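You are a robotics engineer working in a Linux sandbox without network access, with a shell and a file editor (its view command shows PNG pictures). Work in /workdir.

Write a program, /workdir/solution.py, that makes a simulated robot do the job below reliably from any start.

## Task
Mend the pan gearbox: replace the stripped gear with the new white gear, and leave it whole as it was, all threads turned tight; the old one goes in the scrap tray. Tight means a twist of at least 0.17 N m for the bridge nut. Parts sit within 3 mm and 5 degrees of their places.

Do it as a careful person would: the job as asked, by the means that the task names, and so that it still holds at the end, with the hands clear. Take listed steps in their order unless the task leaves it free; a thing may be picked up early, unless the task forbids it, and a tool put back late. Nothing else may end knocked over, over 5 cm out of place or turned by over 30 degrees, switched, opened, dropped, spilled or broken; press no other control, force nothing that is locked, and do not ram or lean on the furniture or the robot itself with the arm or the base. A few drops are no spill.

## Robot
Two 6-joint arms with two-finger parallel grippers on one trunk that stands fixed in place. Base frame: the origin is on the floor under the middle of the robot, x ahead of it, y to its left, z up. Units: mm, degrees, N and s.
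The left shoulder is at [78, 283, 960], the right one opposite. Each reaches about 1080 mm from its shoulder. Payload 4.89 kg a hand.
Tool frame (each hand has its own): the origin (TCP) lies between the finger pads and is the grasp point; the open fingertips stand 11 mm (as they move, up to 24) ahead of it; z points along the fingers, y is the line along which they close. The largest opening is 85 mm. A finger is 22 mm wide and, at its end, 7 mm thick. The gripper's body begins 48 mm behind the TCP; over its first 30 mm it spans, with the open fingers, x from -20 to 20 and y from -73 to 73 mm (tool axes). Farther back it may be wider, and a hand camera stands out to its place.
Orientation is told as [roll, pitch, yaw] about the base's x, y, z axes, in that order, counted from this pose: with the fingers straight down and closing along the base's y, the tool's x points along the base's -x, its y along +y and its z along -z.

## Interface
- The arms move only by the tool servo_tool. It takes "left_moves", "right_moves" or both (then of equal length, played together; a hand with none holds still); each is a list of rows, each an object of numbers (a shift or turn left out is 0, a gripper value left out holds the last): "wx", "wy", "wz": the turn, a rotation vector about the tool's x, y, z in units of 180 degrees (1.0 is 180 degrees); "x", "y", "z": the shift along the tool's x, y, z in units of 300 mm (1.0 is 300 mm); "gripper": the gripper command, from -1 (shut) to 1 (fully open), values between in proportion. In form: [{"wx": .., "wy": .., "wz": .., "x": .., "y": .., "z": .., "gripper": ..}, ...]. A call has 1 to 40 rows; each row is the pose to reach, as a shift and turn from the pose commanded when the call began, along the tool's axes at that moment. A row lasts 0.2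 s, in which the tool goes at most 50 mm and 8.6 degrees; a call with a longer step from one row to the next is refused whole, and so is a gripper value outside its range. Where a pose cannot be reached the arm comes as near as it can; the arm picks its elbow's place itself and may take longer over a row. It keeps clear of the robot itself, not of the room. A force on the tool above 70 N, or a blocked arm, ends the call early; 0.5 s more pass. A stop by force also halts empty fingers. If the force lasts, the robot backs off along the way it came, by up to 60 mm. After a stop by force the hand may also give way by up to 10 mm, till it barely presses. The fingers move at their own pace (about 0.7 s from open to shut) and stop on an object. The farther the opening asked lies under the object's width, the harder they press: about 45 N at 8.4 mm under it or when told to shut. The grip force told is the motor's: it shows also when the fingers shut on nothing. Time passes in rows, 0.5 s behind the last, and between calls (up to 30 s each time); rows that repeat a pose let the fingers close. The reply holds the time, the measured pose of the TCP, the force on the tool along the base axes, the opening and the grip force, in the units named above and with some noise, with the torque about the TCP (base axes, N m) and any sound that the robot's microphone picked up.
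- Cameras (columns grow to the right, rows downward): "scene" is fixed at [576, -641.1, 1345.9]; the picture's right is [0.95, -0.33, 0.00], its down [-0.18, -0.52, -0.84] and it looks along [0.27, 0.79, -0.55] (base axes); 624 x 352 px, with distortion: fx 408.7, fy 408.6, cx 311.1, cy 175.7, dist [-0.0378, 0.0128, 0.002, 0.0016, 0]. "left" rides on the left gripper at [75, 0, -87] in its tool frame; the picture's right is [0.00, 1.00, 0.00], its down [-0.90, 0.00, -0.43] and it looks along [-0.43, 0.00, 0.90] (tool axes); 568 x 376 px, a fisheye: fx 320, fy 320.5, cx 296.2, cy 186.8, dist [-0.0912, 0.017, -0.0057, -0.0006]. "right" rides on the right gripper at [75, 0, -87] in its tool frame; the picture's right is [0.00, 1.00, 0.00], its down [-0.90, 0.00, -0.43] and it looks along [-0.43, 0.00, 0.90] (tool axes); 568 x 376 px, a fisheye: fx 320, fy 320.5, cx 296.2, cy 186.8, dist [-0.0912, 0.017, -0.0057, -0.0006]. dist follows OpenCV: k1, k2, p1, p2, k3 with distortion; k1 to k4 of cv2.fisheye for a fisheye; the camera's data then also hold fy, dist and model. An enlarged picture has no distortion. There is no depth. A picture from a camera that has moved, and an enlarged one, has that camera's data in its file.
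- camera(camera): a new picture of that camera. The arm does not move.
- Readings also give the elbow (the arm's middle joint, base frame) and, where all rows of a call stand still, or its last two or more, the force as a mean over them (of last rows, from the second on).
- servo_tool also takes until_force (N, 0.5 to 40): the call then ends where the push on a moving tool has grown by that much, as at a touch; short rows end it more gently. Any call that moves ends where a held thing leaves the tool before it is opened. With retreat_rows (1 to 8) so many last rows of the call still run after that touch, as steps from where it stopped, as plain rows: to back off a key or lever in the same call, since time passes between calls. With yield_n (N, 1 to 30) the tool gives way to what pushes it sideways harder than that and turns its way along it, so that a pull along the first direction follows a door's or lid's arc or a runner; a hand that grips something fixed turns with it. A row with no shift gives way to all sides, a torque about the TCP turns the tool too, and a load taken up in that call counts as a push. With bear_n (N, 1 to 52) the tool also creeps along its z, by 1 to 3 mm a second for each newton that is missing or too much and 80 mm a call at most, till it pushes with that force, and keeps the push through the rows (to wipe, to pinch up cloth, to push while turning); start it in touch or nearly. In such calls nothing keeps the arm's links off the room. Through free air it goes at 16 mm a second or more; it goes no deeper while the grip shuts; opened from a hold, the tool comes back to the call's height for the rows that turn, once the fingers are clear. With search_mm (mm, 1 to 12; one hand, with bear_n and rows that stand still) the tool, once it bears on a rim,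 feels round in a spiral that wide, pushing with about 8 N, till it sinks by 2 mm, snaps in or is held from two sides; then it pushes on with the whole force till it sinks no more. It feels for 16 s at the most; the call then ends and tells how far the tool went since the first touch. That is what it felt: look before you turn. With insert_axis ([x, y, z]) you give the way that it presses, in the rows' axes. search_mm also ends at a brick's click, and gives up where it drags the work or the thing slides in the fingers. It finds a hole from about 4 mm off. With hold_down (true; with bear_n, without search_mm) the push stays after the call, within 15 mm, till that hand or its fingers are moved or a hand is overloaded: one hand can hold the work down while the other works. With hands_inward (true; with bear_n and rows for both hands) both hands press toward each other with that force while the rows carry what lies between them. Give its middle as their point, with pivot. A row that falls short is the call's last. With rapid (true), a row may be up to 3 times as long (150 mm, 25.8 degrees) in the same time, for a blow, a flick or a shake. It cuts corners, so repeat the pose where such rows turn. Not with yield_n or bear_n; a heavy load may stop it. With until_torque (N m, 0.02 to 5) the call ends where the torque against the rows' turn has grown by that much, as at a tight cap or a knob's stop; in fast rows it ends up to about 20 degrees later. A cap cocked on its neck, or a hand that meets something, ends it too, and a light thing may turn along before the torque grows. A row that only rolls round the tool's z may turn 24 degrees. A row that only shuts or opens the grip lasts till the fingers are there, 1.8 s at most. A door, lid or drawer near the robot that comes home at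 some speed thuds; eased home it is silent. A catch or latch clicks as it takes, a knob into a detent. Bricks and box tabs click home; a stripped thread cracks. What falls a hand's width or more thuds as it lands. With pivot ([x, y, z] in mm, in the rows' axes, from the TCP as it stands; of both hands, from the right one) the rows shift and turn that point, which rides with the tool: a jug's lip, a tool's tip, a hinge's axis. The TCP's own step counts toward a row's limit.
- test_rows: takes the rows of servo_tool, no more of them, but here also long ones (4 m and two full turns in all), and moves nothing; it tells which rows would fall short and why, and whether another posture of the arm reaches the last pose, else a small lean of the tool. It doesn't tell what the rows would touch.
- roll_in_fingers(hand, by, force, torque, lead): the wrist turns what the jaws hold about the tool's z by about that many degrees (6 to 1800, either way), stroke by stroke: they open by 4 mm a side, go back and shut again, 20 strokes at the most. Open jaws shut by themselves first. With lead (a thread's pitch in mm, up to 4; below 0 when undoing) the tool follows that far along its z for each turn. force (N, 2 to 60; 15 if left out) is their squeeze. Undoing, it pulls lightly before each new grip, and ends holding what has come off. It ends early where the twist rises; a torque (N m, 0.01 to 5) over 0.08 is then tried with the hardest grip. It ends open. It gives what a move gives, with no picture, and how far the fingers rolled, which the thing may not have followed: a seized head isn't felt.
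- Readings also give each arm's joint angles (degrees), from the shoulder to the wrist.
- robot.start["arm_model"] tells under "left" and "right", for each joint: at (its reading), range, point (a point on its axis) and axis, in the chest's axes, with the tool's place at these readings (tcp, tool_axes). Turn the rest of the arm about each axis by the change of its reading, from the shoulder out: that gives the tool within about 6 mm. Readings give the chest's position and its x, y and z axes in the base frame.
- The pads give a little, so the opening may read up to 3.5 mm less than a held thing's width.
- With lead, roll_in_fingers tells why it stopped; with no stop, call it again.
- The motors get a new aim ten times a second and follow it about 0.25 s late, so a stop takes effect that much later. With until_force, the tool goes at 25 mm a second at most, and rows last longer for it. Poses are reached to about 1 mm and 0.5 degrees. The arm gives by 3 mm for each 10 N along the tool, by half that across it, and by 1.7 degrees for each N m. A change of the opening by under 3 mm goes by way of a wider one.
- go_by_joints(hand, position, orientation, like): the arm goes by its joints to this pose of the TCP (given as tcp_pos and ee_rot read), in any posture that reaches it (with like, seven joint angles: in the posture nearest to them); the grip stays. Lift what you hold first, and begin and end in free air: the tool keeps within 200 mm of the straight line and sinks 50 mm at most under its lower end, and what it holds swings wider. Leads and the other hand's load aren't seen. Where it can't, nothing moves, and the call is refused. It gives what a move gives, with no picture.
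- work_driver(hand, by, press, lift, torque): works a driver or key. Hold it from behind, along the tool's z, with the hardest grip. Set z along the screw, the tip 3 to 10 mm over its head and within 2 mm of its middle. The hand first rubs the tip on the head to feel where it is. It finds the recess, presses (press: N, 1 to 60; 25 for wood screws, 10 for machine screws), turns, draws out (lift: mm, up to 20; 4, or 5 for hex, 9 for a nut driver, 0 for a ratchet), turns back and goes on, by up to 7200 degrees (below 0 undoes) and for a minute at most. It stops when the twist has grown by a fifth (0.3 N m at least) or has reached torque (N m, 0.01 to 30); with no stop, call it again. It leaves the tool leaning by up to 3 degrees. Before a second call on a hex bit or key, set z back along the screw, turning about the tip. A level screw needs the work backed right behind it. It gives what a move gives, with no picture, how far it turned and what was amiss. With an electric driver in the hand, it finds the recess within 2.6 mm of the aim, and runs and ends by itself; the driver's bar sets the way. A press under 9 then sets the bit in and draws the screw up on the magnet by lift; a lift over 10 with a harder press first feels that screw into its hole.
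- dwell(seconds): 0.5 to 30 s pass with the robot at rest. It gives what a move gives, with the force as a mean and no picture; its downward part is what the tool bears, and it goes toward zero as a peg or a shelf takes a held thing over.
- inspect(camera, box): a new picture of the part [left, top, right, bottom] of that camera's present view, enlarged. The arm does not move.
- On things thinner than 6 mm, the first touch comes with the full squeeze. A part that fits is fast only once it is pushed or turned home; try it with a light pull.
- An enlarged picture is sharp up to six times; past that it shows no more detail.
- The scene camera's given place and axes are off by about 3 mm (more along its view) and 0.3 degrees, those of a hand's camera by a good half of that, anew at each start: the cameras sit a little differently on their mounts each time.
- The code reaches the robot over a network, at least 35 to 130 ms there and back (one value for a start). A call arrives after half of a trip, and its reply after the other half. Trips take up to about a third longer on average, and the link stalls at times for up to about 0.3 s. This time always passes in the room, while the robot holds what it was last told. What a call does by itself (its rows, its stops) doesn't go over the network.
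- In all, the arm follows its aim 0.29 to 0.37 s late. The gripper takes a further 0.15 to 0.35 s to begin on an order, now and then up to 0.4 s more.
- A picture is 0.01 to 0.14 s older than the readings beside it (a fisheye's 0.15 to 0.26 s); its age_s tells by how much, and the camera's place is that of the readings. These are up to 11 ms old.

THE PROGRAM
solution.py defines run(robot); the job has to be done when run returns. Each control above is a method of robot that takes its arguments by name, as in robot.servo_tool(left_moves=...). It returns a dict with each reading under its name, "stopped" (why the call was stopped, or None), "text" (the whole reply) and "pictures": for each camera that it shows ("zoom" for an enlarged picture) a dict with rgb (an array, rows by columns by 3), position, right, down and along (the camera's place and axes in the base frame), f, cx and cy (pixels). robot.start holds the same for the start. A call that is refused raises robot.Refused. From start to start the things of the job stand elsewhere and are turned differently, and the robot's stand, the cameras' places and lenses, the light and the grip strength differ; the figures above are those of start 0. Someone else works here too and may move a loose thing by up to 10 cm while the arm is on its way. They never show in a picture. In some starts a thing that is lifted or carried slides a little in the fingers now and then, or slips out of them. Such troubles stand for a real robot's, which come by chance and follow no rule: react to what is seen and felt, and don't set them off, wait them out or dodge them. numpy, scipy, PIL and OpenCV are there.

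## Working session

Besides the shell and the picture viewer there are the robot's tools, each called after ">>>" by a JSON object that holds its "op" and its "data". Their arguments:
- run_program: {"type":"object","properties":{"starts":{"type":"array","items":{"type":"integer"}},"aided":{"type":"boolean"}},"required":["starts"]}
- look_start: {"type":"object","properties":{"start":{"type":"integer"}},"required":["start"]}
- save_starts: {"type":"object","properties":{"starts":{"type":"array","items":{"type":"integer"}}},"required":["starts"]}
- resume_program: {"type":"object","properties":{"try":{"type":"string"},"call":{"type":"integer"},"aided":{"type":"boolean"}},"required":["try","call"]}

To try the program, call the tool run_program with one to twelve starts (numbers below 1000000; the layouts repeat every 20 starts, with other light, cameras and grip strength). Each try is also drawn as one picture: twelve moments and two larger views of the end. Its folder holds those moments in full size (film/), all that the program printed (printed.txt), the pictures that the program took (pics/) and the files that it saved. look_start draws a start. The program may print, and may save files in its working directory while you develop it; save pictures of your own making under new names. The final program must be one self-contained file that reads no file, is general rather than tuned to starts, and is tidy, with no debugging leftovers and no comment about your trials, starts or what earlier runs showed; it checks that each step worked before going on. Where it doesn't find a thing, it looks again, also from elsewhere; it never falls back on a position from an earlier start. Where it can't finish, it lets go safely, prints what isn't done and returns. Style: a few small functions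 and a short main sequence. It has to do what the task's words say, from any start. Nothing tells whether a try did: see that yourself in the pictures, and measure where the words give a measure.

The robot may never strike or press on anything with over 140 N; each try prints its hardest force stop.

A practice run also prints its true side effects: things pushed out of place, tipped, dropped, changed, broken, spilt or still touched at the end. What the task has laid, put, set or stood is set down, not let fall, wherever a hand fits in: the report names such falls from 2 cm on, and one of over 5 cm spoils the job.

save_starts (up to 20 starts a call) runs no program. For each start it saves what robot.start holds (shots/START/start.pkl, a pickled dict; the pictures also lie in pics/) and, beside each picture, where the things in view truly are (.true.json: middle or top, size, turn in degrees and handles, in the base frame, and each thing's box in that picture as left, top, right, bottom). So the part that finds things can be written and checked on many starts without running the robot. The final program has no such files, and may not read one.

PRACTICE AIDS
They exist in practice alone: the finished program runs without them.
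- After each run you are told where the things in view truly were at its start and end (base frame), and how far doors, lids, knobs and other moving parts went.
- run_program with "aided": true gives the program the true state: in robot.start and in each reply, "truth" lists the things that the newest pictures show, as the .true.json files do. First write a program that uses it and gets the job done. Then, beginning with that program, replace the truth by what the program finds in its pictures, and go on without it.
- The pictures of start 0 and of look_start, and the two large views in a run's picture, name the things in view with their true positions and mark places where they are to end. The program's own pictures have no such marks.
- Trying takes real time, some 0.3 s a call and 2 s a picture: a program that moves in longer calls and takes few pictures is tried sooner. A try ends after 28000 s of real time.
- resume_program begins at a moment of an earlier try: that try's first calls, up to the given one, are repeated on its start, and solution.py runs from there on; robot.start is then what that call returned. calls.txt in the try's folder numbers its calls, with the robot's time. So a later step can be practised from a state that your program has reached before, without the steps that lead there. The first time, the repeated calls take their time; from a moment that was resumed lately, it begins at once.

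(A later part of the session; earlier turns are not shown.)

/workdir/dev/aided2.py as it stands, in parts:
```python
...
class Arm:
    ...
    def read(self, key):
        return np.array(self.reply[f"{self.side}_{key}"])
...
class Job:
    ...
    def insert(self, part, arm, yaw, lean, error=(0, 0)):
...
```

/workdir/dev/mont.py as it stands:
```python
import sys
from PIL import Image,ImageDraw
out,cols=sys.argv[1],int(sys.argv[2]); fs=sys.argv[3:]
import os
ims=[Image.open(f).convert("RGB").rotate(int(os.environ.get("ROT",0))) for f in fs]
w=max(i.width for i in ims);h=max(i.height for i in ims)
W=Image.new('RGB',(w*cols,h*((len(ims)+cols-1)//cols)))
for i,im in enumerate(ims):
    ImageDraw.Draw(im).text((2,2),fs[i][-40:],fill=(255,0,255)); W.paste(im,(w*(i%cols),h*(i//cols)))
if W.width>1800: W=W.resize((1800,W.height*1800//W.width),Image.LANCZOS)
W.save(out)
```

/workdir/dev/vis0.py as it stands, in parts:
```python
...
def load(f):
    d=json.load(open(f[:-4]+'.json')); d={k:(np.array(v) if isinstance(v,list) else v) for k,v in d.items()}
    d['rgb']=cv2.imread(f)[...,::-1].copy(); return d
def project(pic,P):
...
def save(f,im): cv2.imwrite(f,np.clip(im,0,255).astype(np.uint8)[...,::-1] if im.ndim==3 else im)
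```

View /workdir/runs/008_start34/film.png

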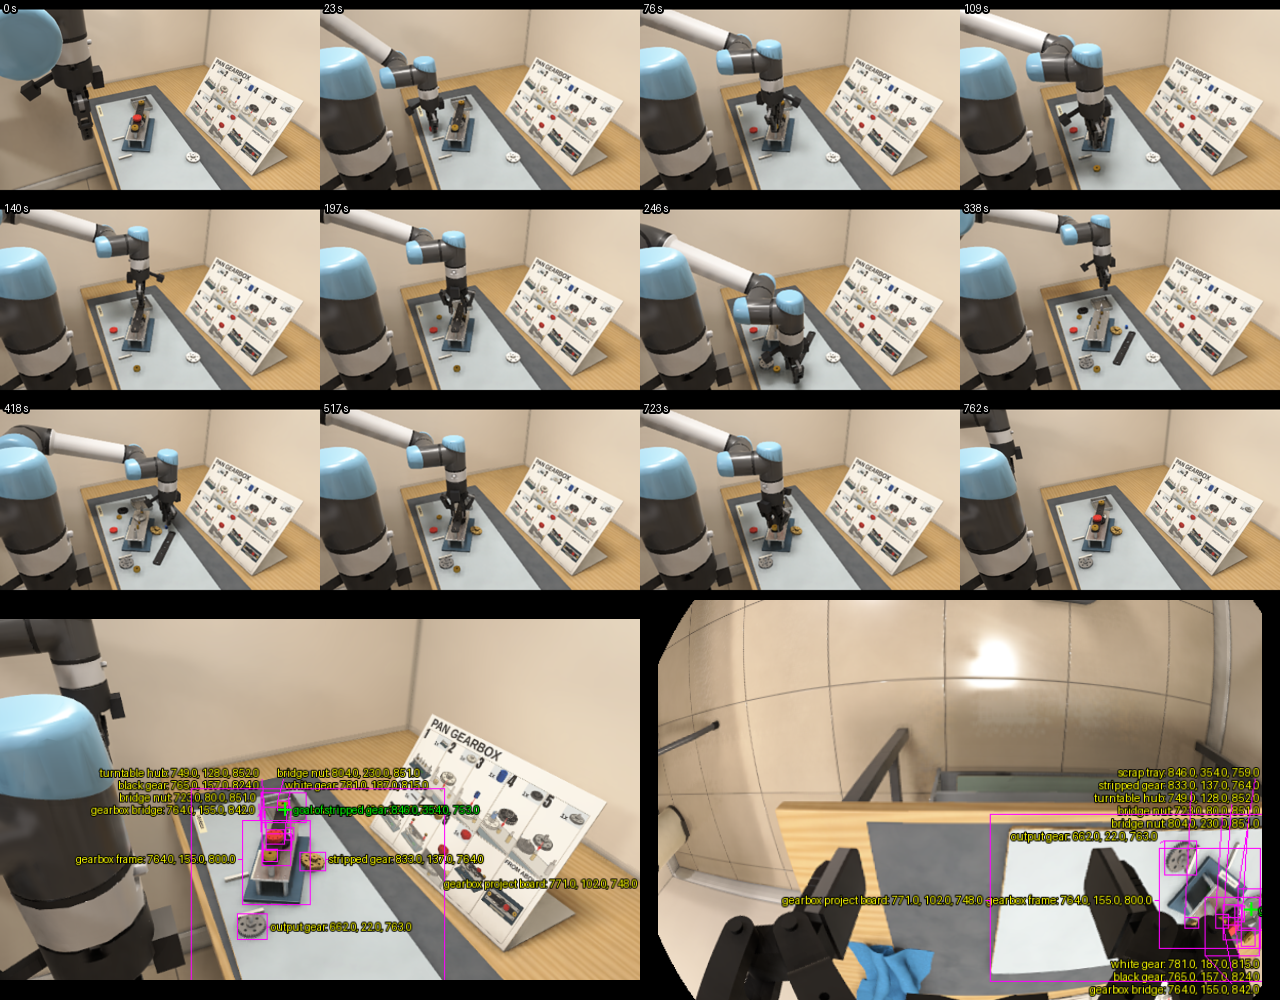

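```bash
cd /workdir && ls runs/008_start11/pics/*.png | wc -l; ls runs/008_start11/pics | grep png | tr '\n' ' '; Z=$(ls runs/008_start11/pics/*zoom*.png); ROT=180 python3 dev/mont.py /tmp/m1.png 4 $(echo "$Z" | head -12); ROT=180 python3 dev/mont.py /tmp/m2.png 4 $(echo "$Z" | sed -n 13,28p)
```

```text
61
000_left.png 000_right.png 000_scene.png 002_left.png 004_right.png 009_zoom.png 025_right.png 035_zoom.png 060_right.png 070_zoom.png 099_right.png 108_zoom.png 122_right.png 131_zoom.png 145_right.png 154_zoom.png 164_right.png 173_zoom.png 187_right.png 196_zoom.png 205_right.png 215_zoom.png 237_zoom.png 258_zoom.png 272_left.png 278_zoom.png 284_zoom.png 287_zoom.png 301_left.png 307_zoom.png 311_zoom.png 315_zoom.png 329_right.png 335_zoom.png 341_zoom.png 344_zoom.png 357_right.png 361_zoom.png 366_zoom.png 369_zoom.png 377_right.png 382_zoom.png 386_zoom.png 390_zoom.png 399_right.png 405_zoom.png 410_right.png 416_right.png 427_right.png 436_zoom.png 440_zoom.png 453_right.png 459_zoom.png 464_right.png 470_right.png 478_right.png 487_zoom.png 490_zoom.png 504_right.png 510_zoom.png 516_zoom.png 
```

View /tmp/m1.png

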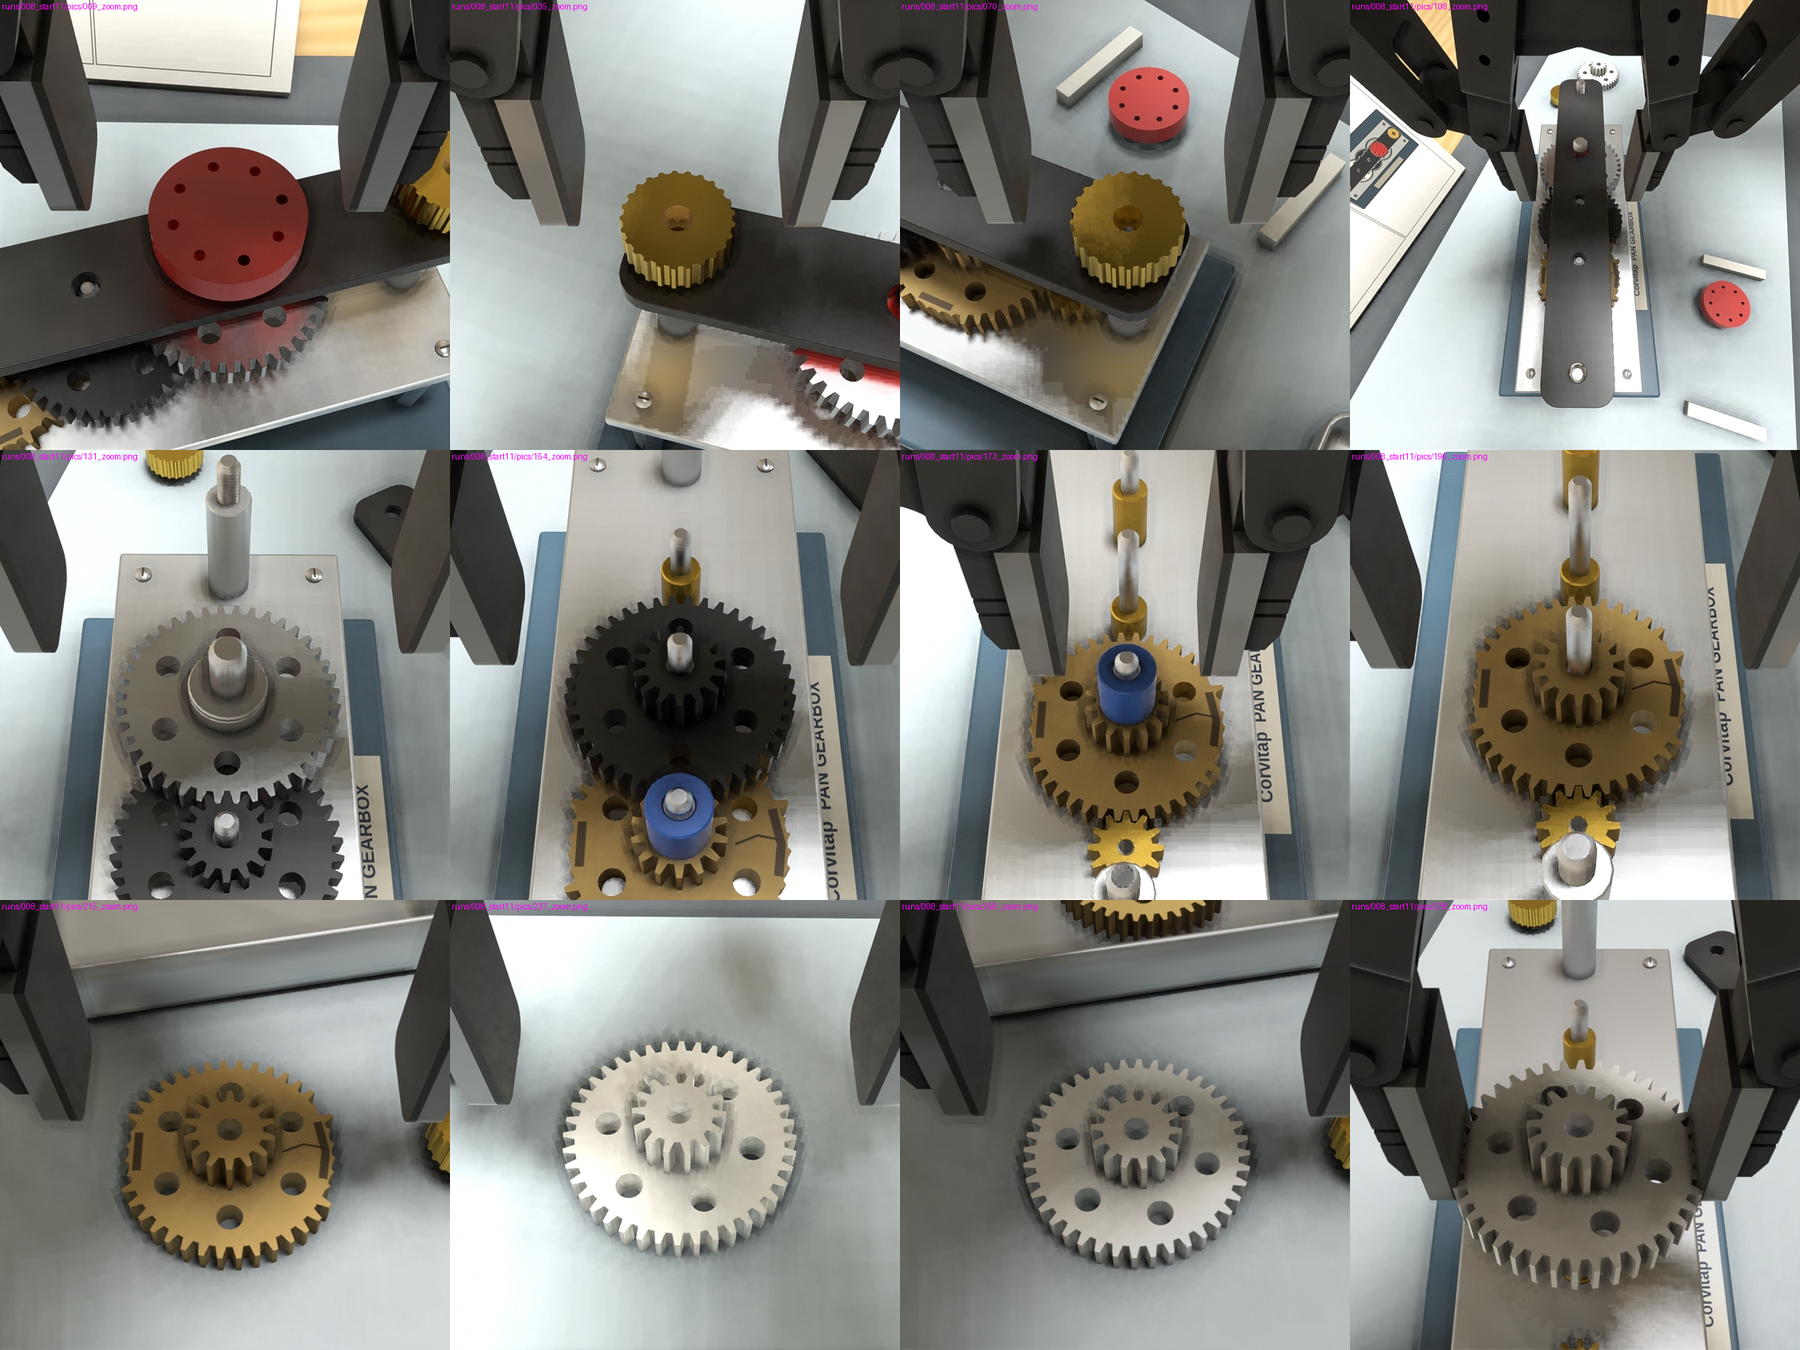

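View /tmp/m2.png

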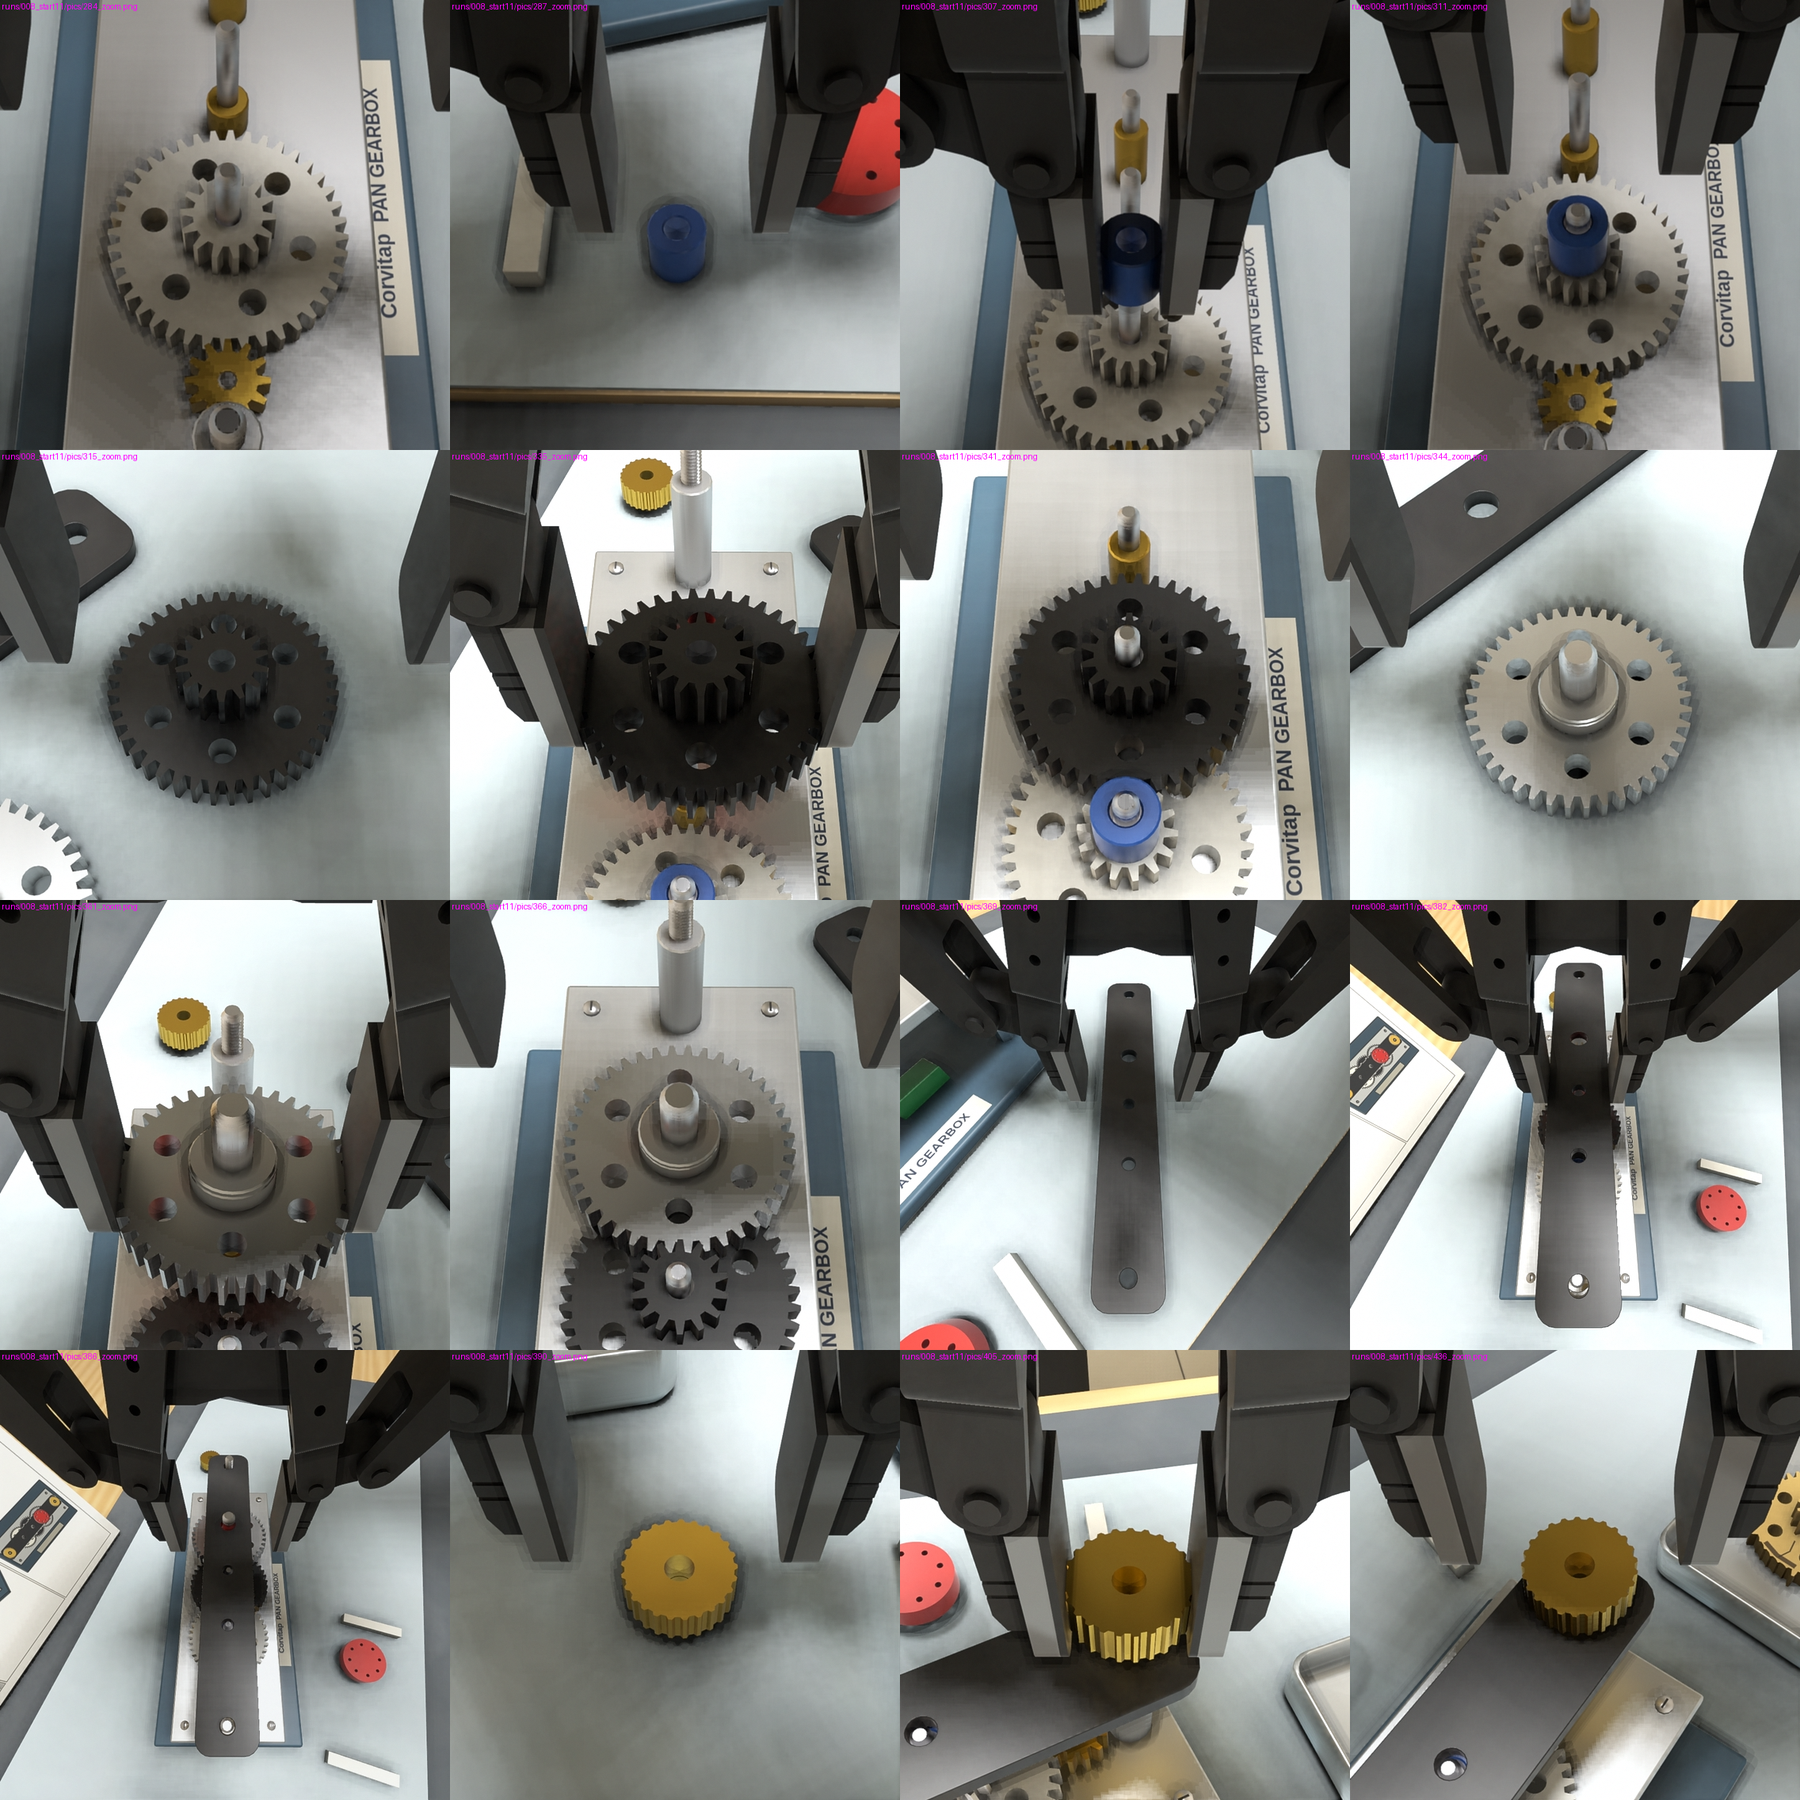

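```bash
cd /workdir && python3 - <<'E'
import re
for s in (6,34):
    L=open(f'runs/008_start{s}/log.txt').read().split('\n')
    out=[];cur=[]
    for l in L:
        if 'miss' in l: cur.append(','.join(l.split('[')[1].strip(']').split()[:3]))
        else:
            if cur: out.append(' | '.join(cur)); cur=[]
            if l.startswith('=='): out.append('\n'+l.split()[2][:4]+' '+l.split(']')[1].split()[0][0])
    print(s,' // '.join(out)[:3300])
E
grep -E '^(slow|tighten|regrip|tug|preload)' runs/008_start11/log.txt | sed -e 's/  */ /g' | cut -c1-170 | head -24; awk '/^tug/{c++} c==1' runs/008_start11/log.txt | grep ^stroke | sed -e 's/  */ /g' | cut -c1-150 | head -6
```

```text
6 
turn l // 0.4,0.8,0.2 | 0.4,0.8,0.2 | 0.4,0.8,0.2 | 0.4,0.8,0.2 // 0.1,0.1,-0.1 // 
brid r // 2.4,-2.3,-0.6 | 2.4,-2.3,-0.6 | 2.4,-2.3,-0.6 | 2.4,-2.3,-0.6 // 1.7,-2.4,-0.4 | 1.7,-2.5,-0.4 | 1.7,-2.5,-0.4 | 1.7,-2.4,-0.4 // 
brid r // 2.6,-1.3,0.3 | 2.6,-1.3,0.2 | 2.6,-1.3,0.3 | 2.6,-1.3,0.3 // 3.5,-1.3,-0.5 | 3.4,-1.3,-0.7 | 2.8,-1.6,-0.1 | 2.9,-1.6,-0.1 // 
gear r // 4.1,-1.8,0.7 | 3.2,-1.9,0.4 | 3.2,-2.,-0.5 | 3.2,-2.,-0.4 // 1.8,-1.6,-1. | 1.9,-1.5,-1. | 1.9,-1.5,-1. | 2.,-2.6,-0.9 // 
outp r // 4.7,-2.6,-0.1 | 2.3,-0.8,-0.3 | 1.5,-0.8,-0.1 | 1.5,0.4,-0.2 // 0.6,-0.3,0.3 | 0.5,-0.3,0.1 | 0.6,-0.3,0.2 | 0.6,-0.6,-0.9 // 
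blac r // -1.,-0.6,0. | -0.9,-0.6,0.1 | -0.1,0.5,0.2 // 0.3,0.8,0. | 0.3,0.8,-0.2 | 0.3,-0.3,-0.2 // 
spac r // -0.3,1.,-2.3 | -0.,0.2,-0.3 // -0.1,0.1,-0.2 // 
stri r // 0.7,0.6,-0.6 | 0.1,0.3,0.1 // 0.1,-0.5,0. // 
stri l // 0.,0.,0.9 // -0.1,-1.2,0.1 | -0.1,-1.2,0. | -0.1,-1.2,0. | -0.1,-1.2,0. // 
whit r // -1.1,2.7,-0.8 | -1.1,2.7,-0.9 | -1.1,2.7,-0.9 | -1.1,2.7,-0.9 // -1.3,2.1,0.4 | -1.3,2.1,0.3 | -1.3,2.1,0.4 | -1.3,2.1,0.4 // 
whit l // -2.6,2.1,3.6 | -2.8,2.1,2. | -2.7,3.1,1. | -2.8,3.1,0.9 // -2.3,2.5,0.3 | -2.3,2.6,0.2 | -2.3,2.5,0.2 | -2.3,2.5,0.2 // -3.2,2.8,-0.1 | -3.2,2.8,-0.2 | -3.1,2.8,-0.2 | -3.2,2.8,-0.2 // 
spac l // 1.9,3.,2.9 | 0.6,1.1,2. | -0.3,0.2,1.1 | -0.3,0.3,1.1 // 0.6,0.,1.1 | 0.6,0.,1. // -0.4,-0.,-4. | -0.5,-0.,-4. | -0.9,0.1,-4. | -0.5,-0.4,-3.9 // 
blac l // 2.,-1.1,2.6 | 1.1,-0.2,1.6 | 1.2,0.4,1. | 1.1,0.2,1.1 // 0.7,0.2,0.9 | 0.7,0.2,0.8 | 0.7,0.2,0.8 | 0.7,0.2,0.8 // -0.3,0.5,-4. | -0.3,0.5,-4. | -0.3,0.9,-3.9 | -0.3,0.9,-3.9 // 
outp r // 1.4,1.4,-1.3 | 1.3,1.5,-0.3 | 1.3,1.5,-0.4 | 0.5,1.3,-0.4 // -0.1,1.,-0.2 | -0.2,1.1,-0.3 | -0.5,1.2,0.8 | -0.5,1.2,0.8 // 
outp l // 1.1,-1.5,0.9 | 0.2,-0.7,0.7 | 0.2,-0.7,0.7 | 0.2,-0.6,0.7 // 0.2,-0.2,1.7 | 0.,-0.4,0.5 // 1.7,0.3,-3.6 | 1.2,0.3,-2.1 | 1.,0.2,-2. | -0.,0.6,-1.6 // 
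gear l // -0.4,-0.8,0.2 | -0.6,0.4,0.1 | -0.7,0.2,0. | 0.3,0.,0. // 0.2,-0.2,-0.3 | 0.1,-0.2,0.7 | 0.1,-0.2,0.5 | 0.1,-0.2,0.6 // 0.3,0.8,1. | 0.4,0.8,0. | 0.4,0.8,0. | 0.5,-0.1,-0.2 // 
brid l // 5.6,0.2,4.3 | 1.8,0.,1.6 | 1.6,1.3,0.8 | 1.1,1.2,0.8 // -0.3,1.4,1.2 | -0.2,1.4,1.1 | -0.2,1.4,1.1 | 0.4,0.9,0.9 // -0.4,0.8,1. | -0.5,0.8,0.8 | -0.5,0.8,0.9 | -0.5,0.8,0.8 // 
brid r // -0.8,2.9,3.9 | -1.,2.3,1.8 | -0.8,2.,0.9 | -0.8,1.1,0.8 // -0.9,1.,-1.8 | -0.8,1.,-1.7 | -0.8,1.,-1.7 | -0.8,0.7,-1.6 // 0.5,1.4,0.1 | 0.5,1.4,0.3 | 0.5,1.4,0.3 | 0.5,1.4,0.3 // 
turn r // 0.7,0.6,3.1 | 0.7,0.5,2.2 | -0.4,0.7,0.1 | -0.4,0.7,0.1 // -0.4,1.2,-0.8 | -0.4,1.2,-0.9 | -0.4,1.2,-0.8 | -0.5,1.2,-0.8 // -0.8,1.4,-0.6 | -0.8,1.4,-0.6 | -0.8,1.4,-0.6 | -0.8,1.4,-0.6
34 
turn l // 0.7,-0.6,0.5 | 0.7,-0.7,0.5 | 0.7,-0.7,0.5 | 0.7,-0.7,0.5 // 0.6,-0.4,0. // 
brid l // 0.2,0.1,-0.1 // 0.1,0.2,-0.2 // 
brid l // 0.4,0.2,-0.8 // 0.2,-0.4,0.9 // 
gear l // 0.6,0.4,0. | 0.7,0.3,-0.1 | 0.7,0.3,-0.1 | 0.7,0.3,-0.1 // 0.7,-0.5,0.1 | 0.6,-0.5,-0.1 | 0.6,-0.5,0. | 0.6,-0.5,0. // 
outp l // 0.6,-0.3,-0.1 | 0.6,-0.3,-0.2 | 0.6,-0.3,-0.1 | 0.6,-0.3,-0.1 // -0.1,0.,0.3 // 
blac l // -0.2,-0.3,-0.8 // -0.4,-0.2,-0.6 // 
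spac l // -0.8,0.1,-0.1 | -0.8,-0.,-0.3 | 0.2,-0.5,0.8 | 0.2,-0.4,0.8 // 0.3,0.3,0.4 | 0.3,0.3,0.4 | 0.3,0.3,0.4 | 0.3,0.3,0.4 // 
stri l // 0.,0.5,0.2 // 0.2,-0.5,0. // 
stri l // 0.2,0.7,0.6 | 0.2,0.7,0.6 | -0.3,-0.4,-0.4 // 0.,0.2,-0.3 // 
whit l // -2.4,1.,-0.6 | -0.9,0.4,-0.5 | -0.9,0.4,-0.4 | -0.9,0.4,-0.4 // -0.3,0.,-0.6 | -0.3,0.1,0.6 | -0.3,0.1,0.5 | -0.3,0.1,0.5 // 
whit l // 0.4,0.9,-0.3 | 0.5,0.9,-0.4 | 0.,0.1,-0.2 | 0.1,0.1,-0.2 // 0.1,0.2,0.3 | 0.,0.2,0.2 | 0.1,0.2,0.3 | 0.1,0.2,0.3 // 0.8,0.2,-0.3 | 0.8,0.1,-0.2 | 0.8,0.1,-0.2 | 0.8,0.1,-0.2 // 
spac l // -0.3,-0.5,-0.4 // -0.1,0.6,0.2 // -0.5,0.2,0.2 // 
blac l // -0.9,0.2,0.8 | 0.3,-0.4,-0.4 // -0.1,0.8,0.1 | -0.1,0.8,0.1 | -0.1,0.8,0.1 | -0.1,0.8,0.1 // -0.3,-0.9,-0.5 | -0.4,-0.9,-0.5 | -0.1,0.1,-0.4 // 
outp l // -0.3,0.1,0.6 // -0.8,0.9,-0.2 | -0.8,0.9,-0.3 | -0.8,0.9,-0.3 | -0.8,0.9,-0.3 // -0.3,-0.6,0.1 | -0.3,-0.5,0. // 
gear l // -0.5,-0.3,-0.2 // -0.4,-0.4,0.1 // -0.8,-0.5,0.1 | -0.7,-0.5,0.1 | -0.7,-0.5,0.1 | -0.7,-0.5,0.1 // 
brid l // 0.1,-0.3,0.8 // -0.1,-0.5,0.1 // 0.1,-0.2,0.2 // 
brid l // 0.4,0.5,-0.1 | 0.4,0.5,-0.3 | 0.4,0.5,-0.3 | 0.4,0.5,-0.3 // 0.,-0.2,-4.9 | 0.,0.,-4.7 | -0.1,0.2,-4.6 | -1.3,0.3,-4.2 // -0.4,0.7,3.4 | -0.4,0.8,2.5 | -0.5,0.8,2.6 | -0.3,0.8,1.8 // 
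turn l // 0.,0.1,-1.4 | 0.,0.1,-1.6 | -0.1,-0.2,-0.5 | -0.1,-0.2,-0.6 // -0.5,-1.,0.1 | -0.5,-1.1,0.2 | -0.5,-1.,-0.8 | -0.5,-1.,-0.7 // -0.1,0.2,1.4 | 0.2,0.,0.4 | 0.2,0.1,0.5 | 0.2,0.,0.5
preload r 588.4 [810.8 9.8 874.4 0. -0.2 169.9] [-0.2 0.4 1.2] F [1.7 2.7 1.4] T [-0.02 -0.01 -0.01] 24.4 34.5 []
tug r 593.5 [ 811. 9.8 873.4 -0.1 -0.2 -139.9] [-0. 0.4 -1.9] F [-0.5 0.3 -5.3] T [-0.06 -0.02 -0.01] 24.4 34.2 []
regrip r 633.6 [811.1 9.7 870.3 0.1 -0.2 170. ] [0.1 0.3 0.2] F [0.1 2.2 0.8] T [-0.01 -0.03 0.01] 24.9 12.1 []
slow r 641.7 [ 810.8 9.8 869.6 0. -0.1 -140.2] [-0.2 0.4 0.4] F [0.7 3.6 0.1] T [-0.02 -0.04 0.01] 24.5 11.7 []
regrip r 647.4 [810.3 9.6 868.7 -0.1 -0.1 170. ] [-0.7 0.2 -0.5] F [ 1. 2.3 -0.6] T [-0.01 0. 0.01] 24.6 9.5 []
slow r 655.4 [ 810.8 9.5 868.1 0.1 -0.2 -139.8] [-0.2 0.1 -0.3] F [0.9 1.2 0.1] T [0.01 0.01 0.01] 24.0 9.6 []
regrip r 661.1 [811.3 9.6 868. 0.1 -0.2 170.3] [ 0.3 0.2 -0.4] F [-0.3 -0.2 0.9] T [ 0.03 -0.03 0.05] 24.8 11.7 []
slow r 662.5 [810.8 9.7 867.9 0.1 -0.1 151.5] [-0.2 0.3 -0.4] F [ 0.3 0.9 -0.1] T [-0.06 -0.03 0. ] 24.1 10.4 ['stopped in row 4 (right hand): the torque grew by the amou
tighten r 663.8 [811. 9.7 867.9 0.1 -0.2 149.7] [-0. 0.3 -0.4] F [ 0.1 -0.4 1.2] T [-0.06 0.02 0.19] 24.5 10.5 []
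tighten r 665.0 [811. 9.7 867.9 0. -0.2 147.8] [-0. 0.3 -0.4] F [ 0.2 0. -0.3] T [ 0. -0.02 0.09] 24.5 10.3 []
tighten r 666.3 [811. 9.7 867.9 0. -0.2 145.9] [-0. 0.3 -0.4] F [-0.4 -0.3 0.3] T [0.02 0.02 0.07] 24.5 10.7 []
tighten r 667.5 [811. 9.7 867.9 0. -0.2 143.9] [-0. 0.3 -0.4] F [-0.7 -0.3 0.2] T [-0.07 0.05 0.07] 24.9 11.3 []
tighten r 668.8 [811.1 9.7 867.9 0. -0.2 141.8] [ 0.1 0.3 -0.4] F [ 0.6 -0.3 0.2] T [-0.04 -0.02 0.06] 24.9 11.6 []
tighten r 670.0 [811. 9.7 867.9 0. -0.2 139.8] [-0. 0.3 -0.4] F [-0.3 -0.4 -0.2] T [-0.02 0.01 0.1 ] 24.9 11.7 []
preload r 705.9 [ 857.1 -154.2 875.4 -0.1 0. 170.3] [0.3 0. 1.2] F [ 0.3 -0.2 2.3] T [ 0.05 -0.01 0. ] 23.9 34.9 []
tug r 711.0 [ 857. -154.1 874.4 0. 0.1 -149.9] [ 0.2 0.1 -1.9] F [ 0.3 0. -2.8] T [-0.01 0.01 -0.02] 23.9 35.2 []
regrip r 751.1 [ 856.7 -154.2 869.1 0.1 0. 170.2] [-0.1 0. -1.8] F [ 0. 0.5 -0.3] T [-0.05 0.01 0.04] 24.8 9.8 []
slow r 759.5 [ 856.9 -153.9 868.3 0.1 -0.3 -150.2] [ 0.1 0.3 -1.8] F [-2.2 -2.1 0.3] T [-0.05 0. 0.02] 24.8 9.9 []
regrip r 765.2 [ 857. -154.1 868.8 -0.1 -0.1 170. ] [ 0.2 0.1 -1.3] F [-0.9 -1.3 0.4] T [-0.04 0.05 0.02] 23.8 8.7 []
slow r 772.3 [ 857. -153.9 868.3 0. 0.2 -83.3] [ 0.2 0.3 -1.1] F [ 0.2 -0.2 0.4] T [-0.01 -0.01 -0.06] 23.8 9.4 ['stopped in row 32 (right hand): the torque grew by the a
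tighten r 773.7 [ 856.9 -153.8 868.3 0. 0.2 -84.8] [ 0.1 0.4 -1.1] F [0.2 0.3 1. ] T [ 0. -0.01 0.07] 24.5 9.7 []
tighten r 774.9 [ 856.9 -153.8 868.3 0. 0.2 -86.8] [ 0.1 0.4 -1.1] F [-0.3 -0.5 0. ] T [0. 0.01 0.08] 24.5 9.5 []
tighten r 776.2 [ 857. -153.8 868.3 0. 0.2 -88.9] [ 0.2 0.4 -1.1] F [ 0.7 0.2 -0.8] T [-0.01 0.02 0.09] 24.5 9.1 []
tighten r 777.4 [ 857. -153.7 868.3 0. 0.2 -90.9] [ 0.2 0.5 -1.1] F [ 0. 0.6 -0.3] T [-0.02 0.03 0.06] 24.8 10.4 []
stroke 848.9 r 602.0 [ 811.2 10. 872.6 0.1 0.2 -140.2] [ 0.2 0.6 -0.1] F [1.5 3.5 0.4] T [-0.04 -0.04 0.01] 24.8 34.7 []
stroke 848.1 r 610.5 [ 811.1 9.6 871.4 0. -0.2 -140.2] [ 0.1 0.2 -0.4] F [-4.1 1.3 -0.5] T [-0.02 0. 0.01] 24.8 34.7 []
stroke 847.2 r 619.0 [ 811.2 9.8 870.6 -0.1 0.2 -140. ] [ 0.2 0.4 -0.3] F [0.8 0.7 0.1] T [ 0.03 -0.01 -0.03] 24.4 33.6 []
stroke 846.4 r 627.4 [ 811.1 9.6 870. -0.2 -0.1 -140.2] [ 0.1 0.2 -0.1] F [-6. -1.5 2.4] T [-0.05 -0.04 0. ] 25.0 34.2 []
stroke 849.8 r 709.8 [ 857. -154.1 874.4 0.1 0.1 -150.1] [0.2 0.1 1.1] F [ 1.8 -1.7 4.2] T [0.03 0.05 0.02] 23.9 35.1 []
```

```bash
cd /workdir && ls runs/006_start11/pics/*.png | xargs -n1 basename | tr '\n' ' '; cat runs/006_start11/pics/002_left.json; echo; cat runs/008_start11/pics/009_zoom.json; echo; ROT=180 python3 dev/mont.py /tmp/m1.png 3 runs/006_start{0,2,4}/pics/002_left.png runs/006_start{0,2,4}/pics/006_right.png runs/006_start{12,13,14}/pics/002_left.png runs/006_start{12,13,14}/pics/006_right.png
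```

```text
000_left.png 000_right.png 000_scene.png 002_left.png 003_zoom.png 004_zoom.png 006_right.png 007_zoom.png 008_zoom.png 011_scene.png 013_right.png 014_zoom.png 015_zoom.png 016_zoom.png 019_right.png 020_zoom.png 021_zoom.png 025_right.png 026_zoom.png 027_zoom.png 028_zoom.png 033_scene.png {"position": [611.4, 199.0, 1172.9], "right": [0.0005, 1.0, -0.0012], "down": [0.813, 0.0003, 0.5823], "along": [0.5823, -0.0013, -0.813], "f": 320.0, "cx": 296.2, "cy": 186.8, "fy": 320.5, "dist": [-0.0912, 0.017, -0.0057, -0.0006], "model": "fisheye", "age_s": 0.204}
{"position": [768.5, -101.1, 982.2], "right": [-0.0025, 1.0, -0.0043], "down": [0.9021, 0.004, 0.4315], "along": [0.4315, -0.0028, -0.9021], "f": 846.4, "cx": 289.1, "cy": 209.7, "age_s": 0.23}
```

View /tmp/m1.png

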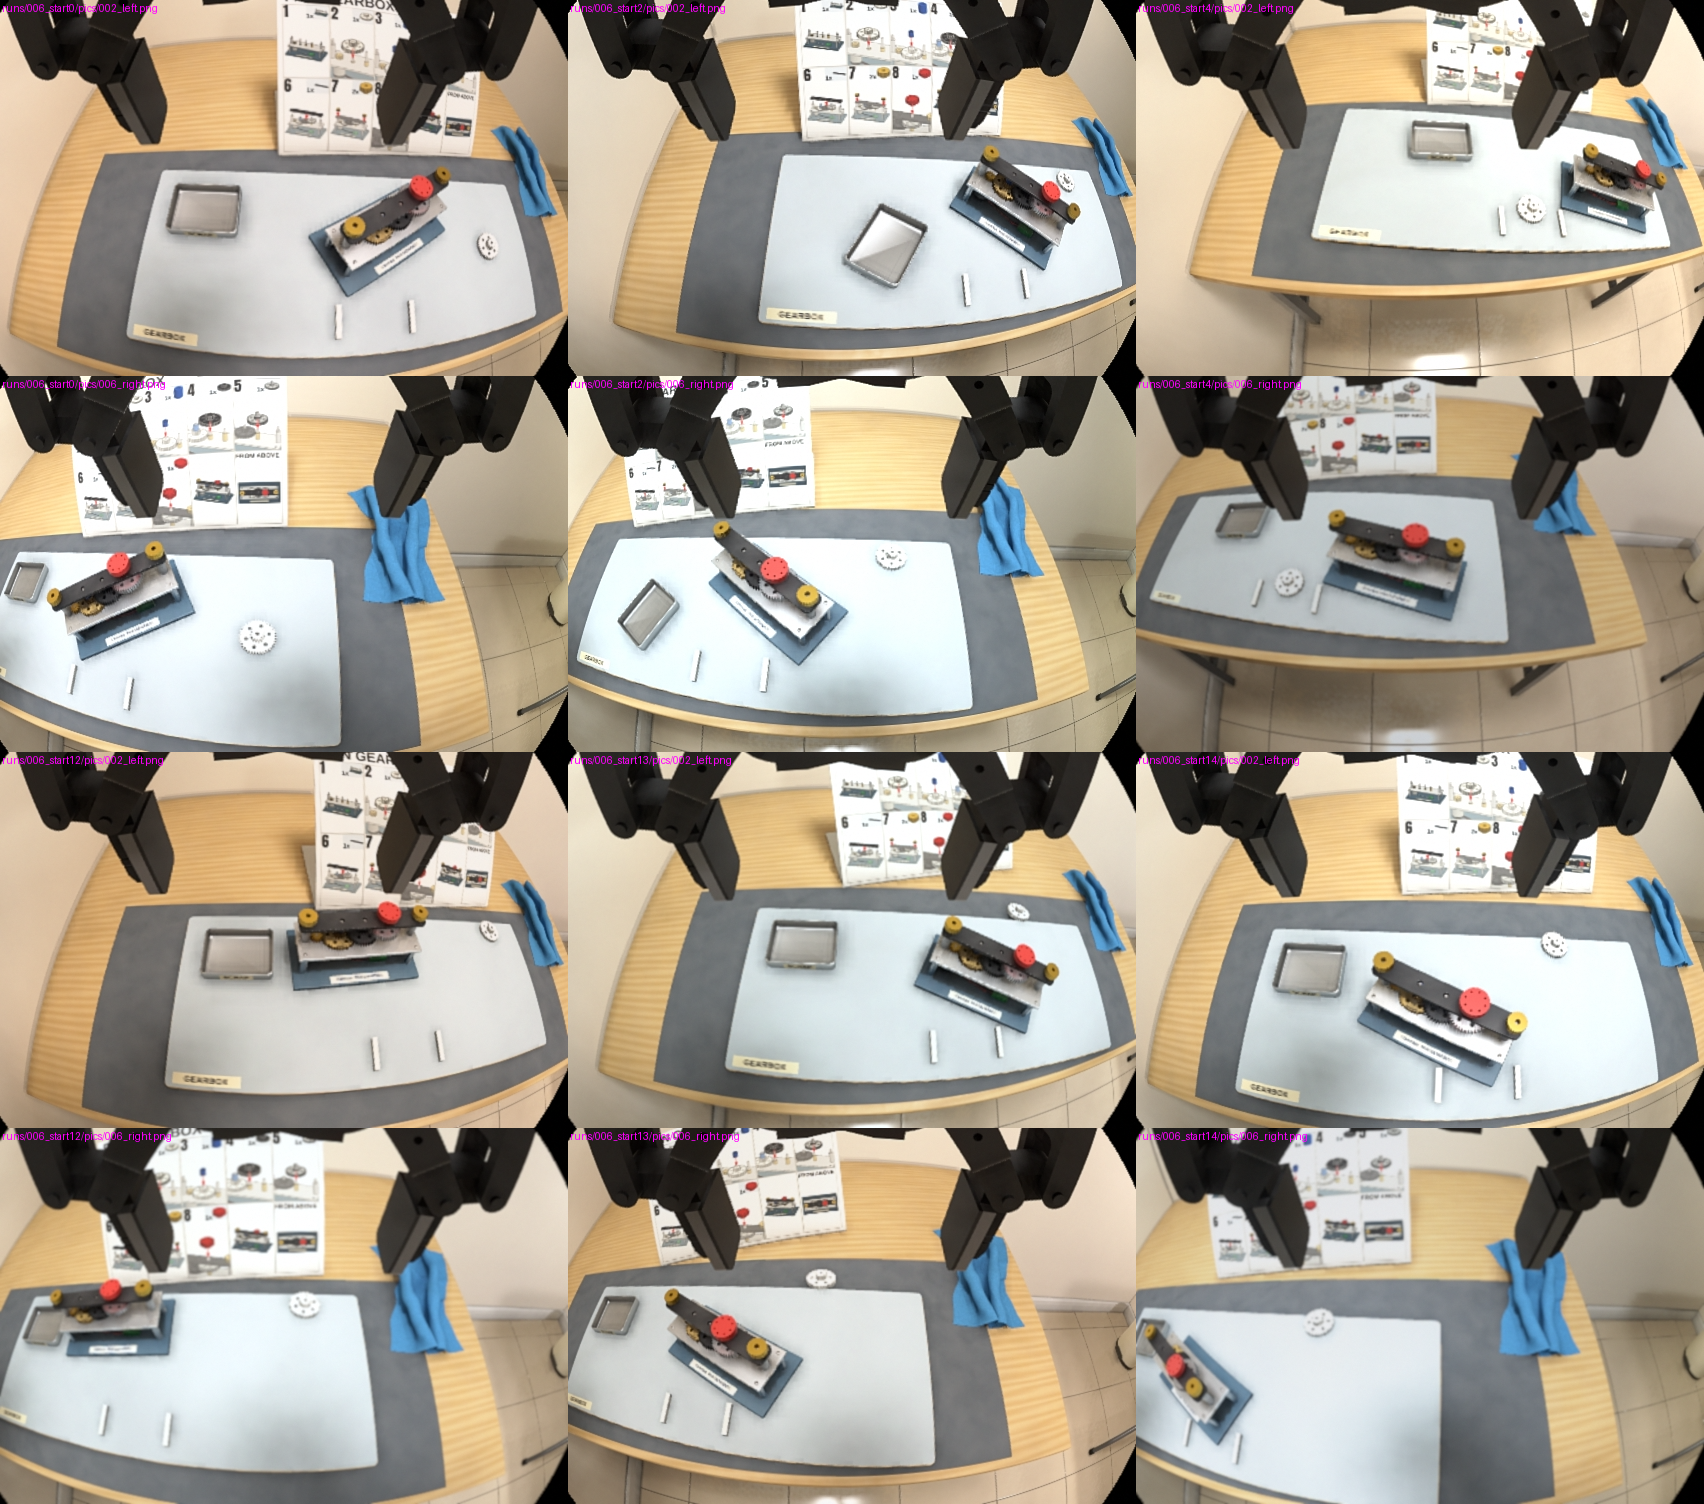

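```bash
cd /workdir && cat > /tmp/a.py <<'E'
import sys,pickle; sys.path.insert(0,'dev')
from vis0 import *
from scipy.spatial.transform import Rotation
np.set_printoptions(suppress=True,precision=3,linewidth=200)
def axes(a): return Rotation.from_euler("xyz", a, degrees=True).as_matrix() @ np.diag([-1.0, 1.0, -1.0])
ims=[]
for s in range(6):
    st=pickle.load(open(f'shots/{s}/start.pkl','rb'))
    row=[]
    for side in('left','right'):
        p=st['pictures'][side]; R=axes(st[side+'_ee_rot'])
        M=R.T@np.c_[p['right'],p['down'],p['along'],np.array(p['position'])-st[side+'_tcp_pos']]
        print(s,side,M[:,3],M[:,2],p['f'],p['fy'],p['cx'],p['cy'],p['rgb'].shape,st[side+'_opening'],st[side+'_tcp_pos'])
        c=dict(p,right=M[:,0],down=M[:,1],along=M[:,2],position=M[:,3])
        for sg in(-1,1):
            Z,X=np.meshgrid(np.arange(-35,20,.2),np.arange(-20,20,.2),indexing='ij')
            q=project(c,np.stack([X,0*X+42.5*sg,Z],-1)).astype(np.float32)
            im=cv2.remap(p['rgb'],q,None,cv2.INTER_CUBIC); im=(255*(im/255)**.6).astype(np.uint8)
            im[25::50,::4]=(255,0,0); im[::4,::50]=(255,0,0)
            row.append(im)
    ims.append(np.hstack(row))
save('/tmp/m1.png',np.vstack([np.hstack(ims[i:i+2]) for i in(0,2,4)]))
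E
python3 /tmp/a.py
```

```text
0 left [ 75.9   0.5 -86.1] [-0.43   0.001  0.903] 320.0 320.5 296.2 186.8 (376, 568, 3) 85.2 [526.3, 346.9, 1088.3]
0 right [ 75.999  -0.382 -86.501] [-0.431  0.     0.902] 320.0 320.5 296.2 186.8 (376, 568, 3) 85.1 [532.0, -176.0, 1095.3]
1 left [ 75.9   0.5 -86. ] [-0.43   0.001  0.903] 320.0 320.5 296.2 186.8 (376, 568, 3) 85.3 [548.4, 440.9, 1070.4]
1 right [ 76.099  -0.433 -86.1  ] [-0.43   0.002  0.903] 320.0 320.5 296.2 186.8 (376, 568, 3) 85.2 [547.2, -121.4, 1029.4]
2 left [ 74.8   0.4 -86.5] [-0.431 -0.001  0.902] 320.0 320.5 296.2 186.8 (376, 568, 3) 85.2 [542.4, 142.4, 1048.7]
2 right [ 74.9   0.3 -86.8] [-0.43  -0.001  0.902] 320.0 320.5 296.2 186.8 (376, 568, 3) 85.1 [577.3, -246.6, 1019.6]
3 left [ 74.6   0.1 -86.5] [-0.429 -0.002  0.903] 320.0 320.5 296.2 186.8 (376, 568, 3) 85.4 [595.7, 271.2, 1071.5]
3 right [ 74.6   0.3 -86.7] [-0.429 -0.001  0.903] 320.0 320.5 296.2 186.8 (376, 568, 3) 85.0 [524.2, -198.3, 1041.0]
4 left [ 74.5   0.3 -86.4] [-0.429  0.     0.903] 320.0 320.5 296.2 186.8 (376, 568, 3) 85.3 [549.2, 112.5, 1061.2]
4 right [ 74.9   1.  -86.8] [-0.429  0.     0.903] 320.0 320.5 296.2 186.8 (376, 568, 3) 85.2 [541.0, -266.5, 1102.9]
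5 left [ 74.4   0.1 -86.3] [-0.431  0.     0.903] 320.0 320.5 296.2 186.8 (376, 568, 3) 85.1 [497.5, 435.0, 1073.8]
5 right [ 74.801   0.62  -86.499] [-0.431 -0.     0.902] 320.0 320.5 296.2 186.8 (376, 568, 3) 85.2 [557.8, -55.1, 1053.1]
```

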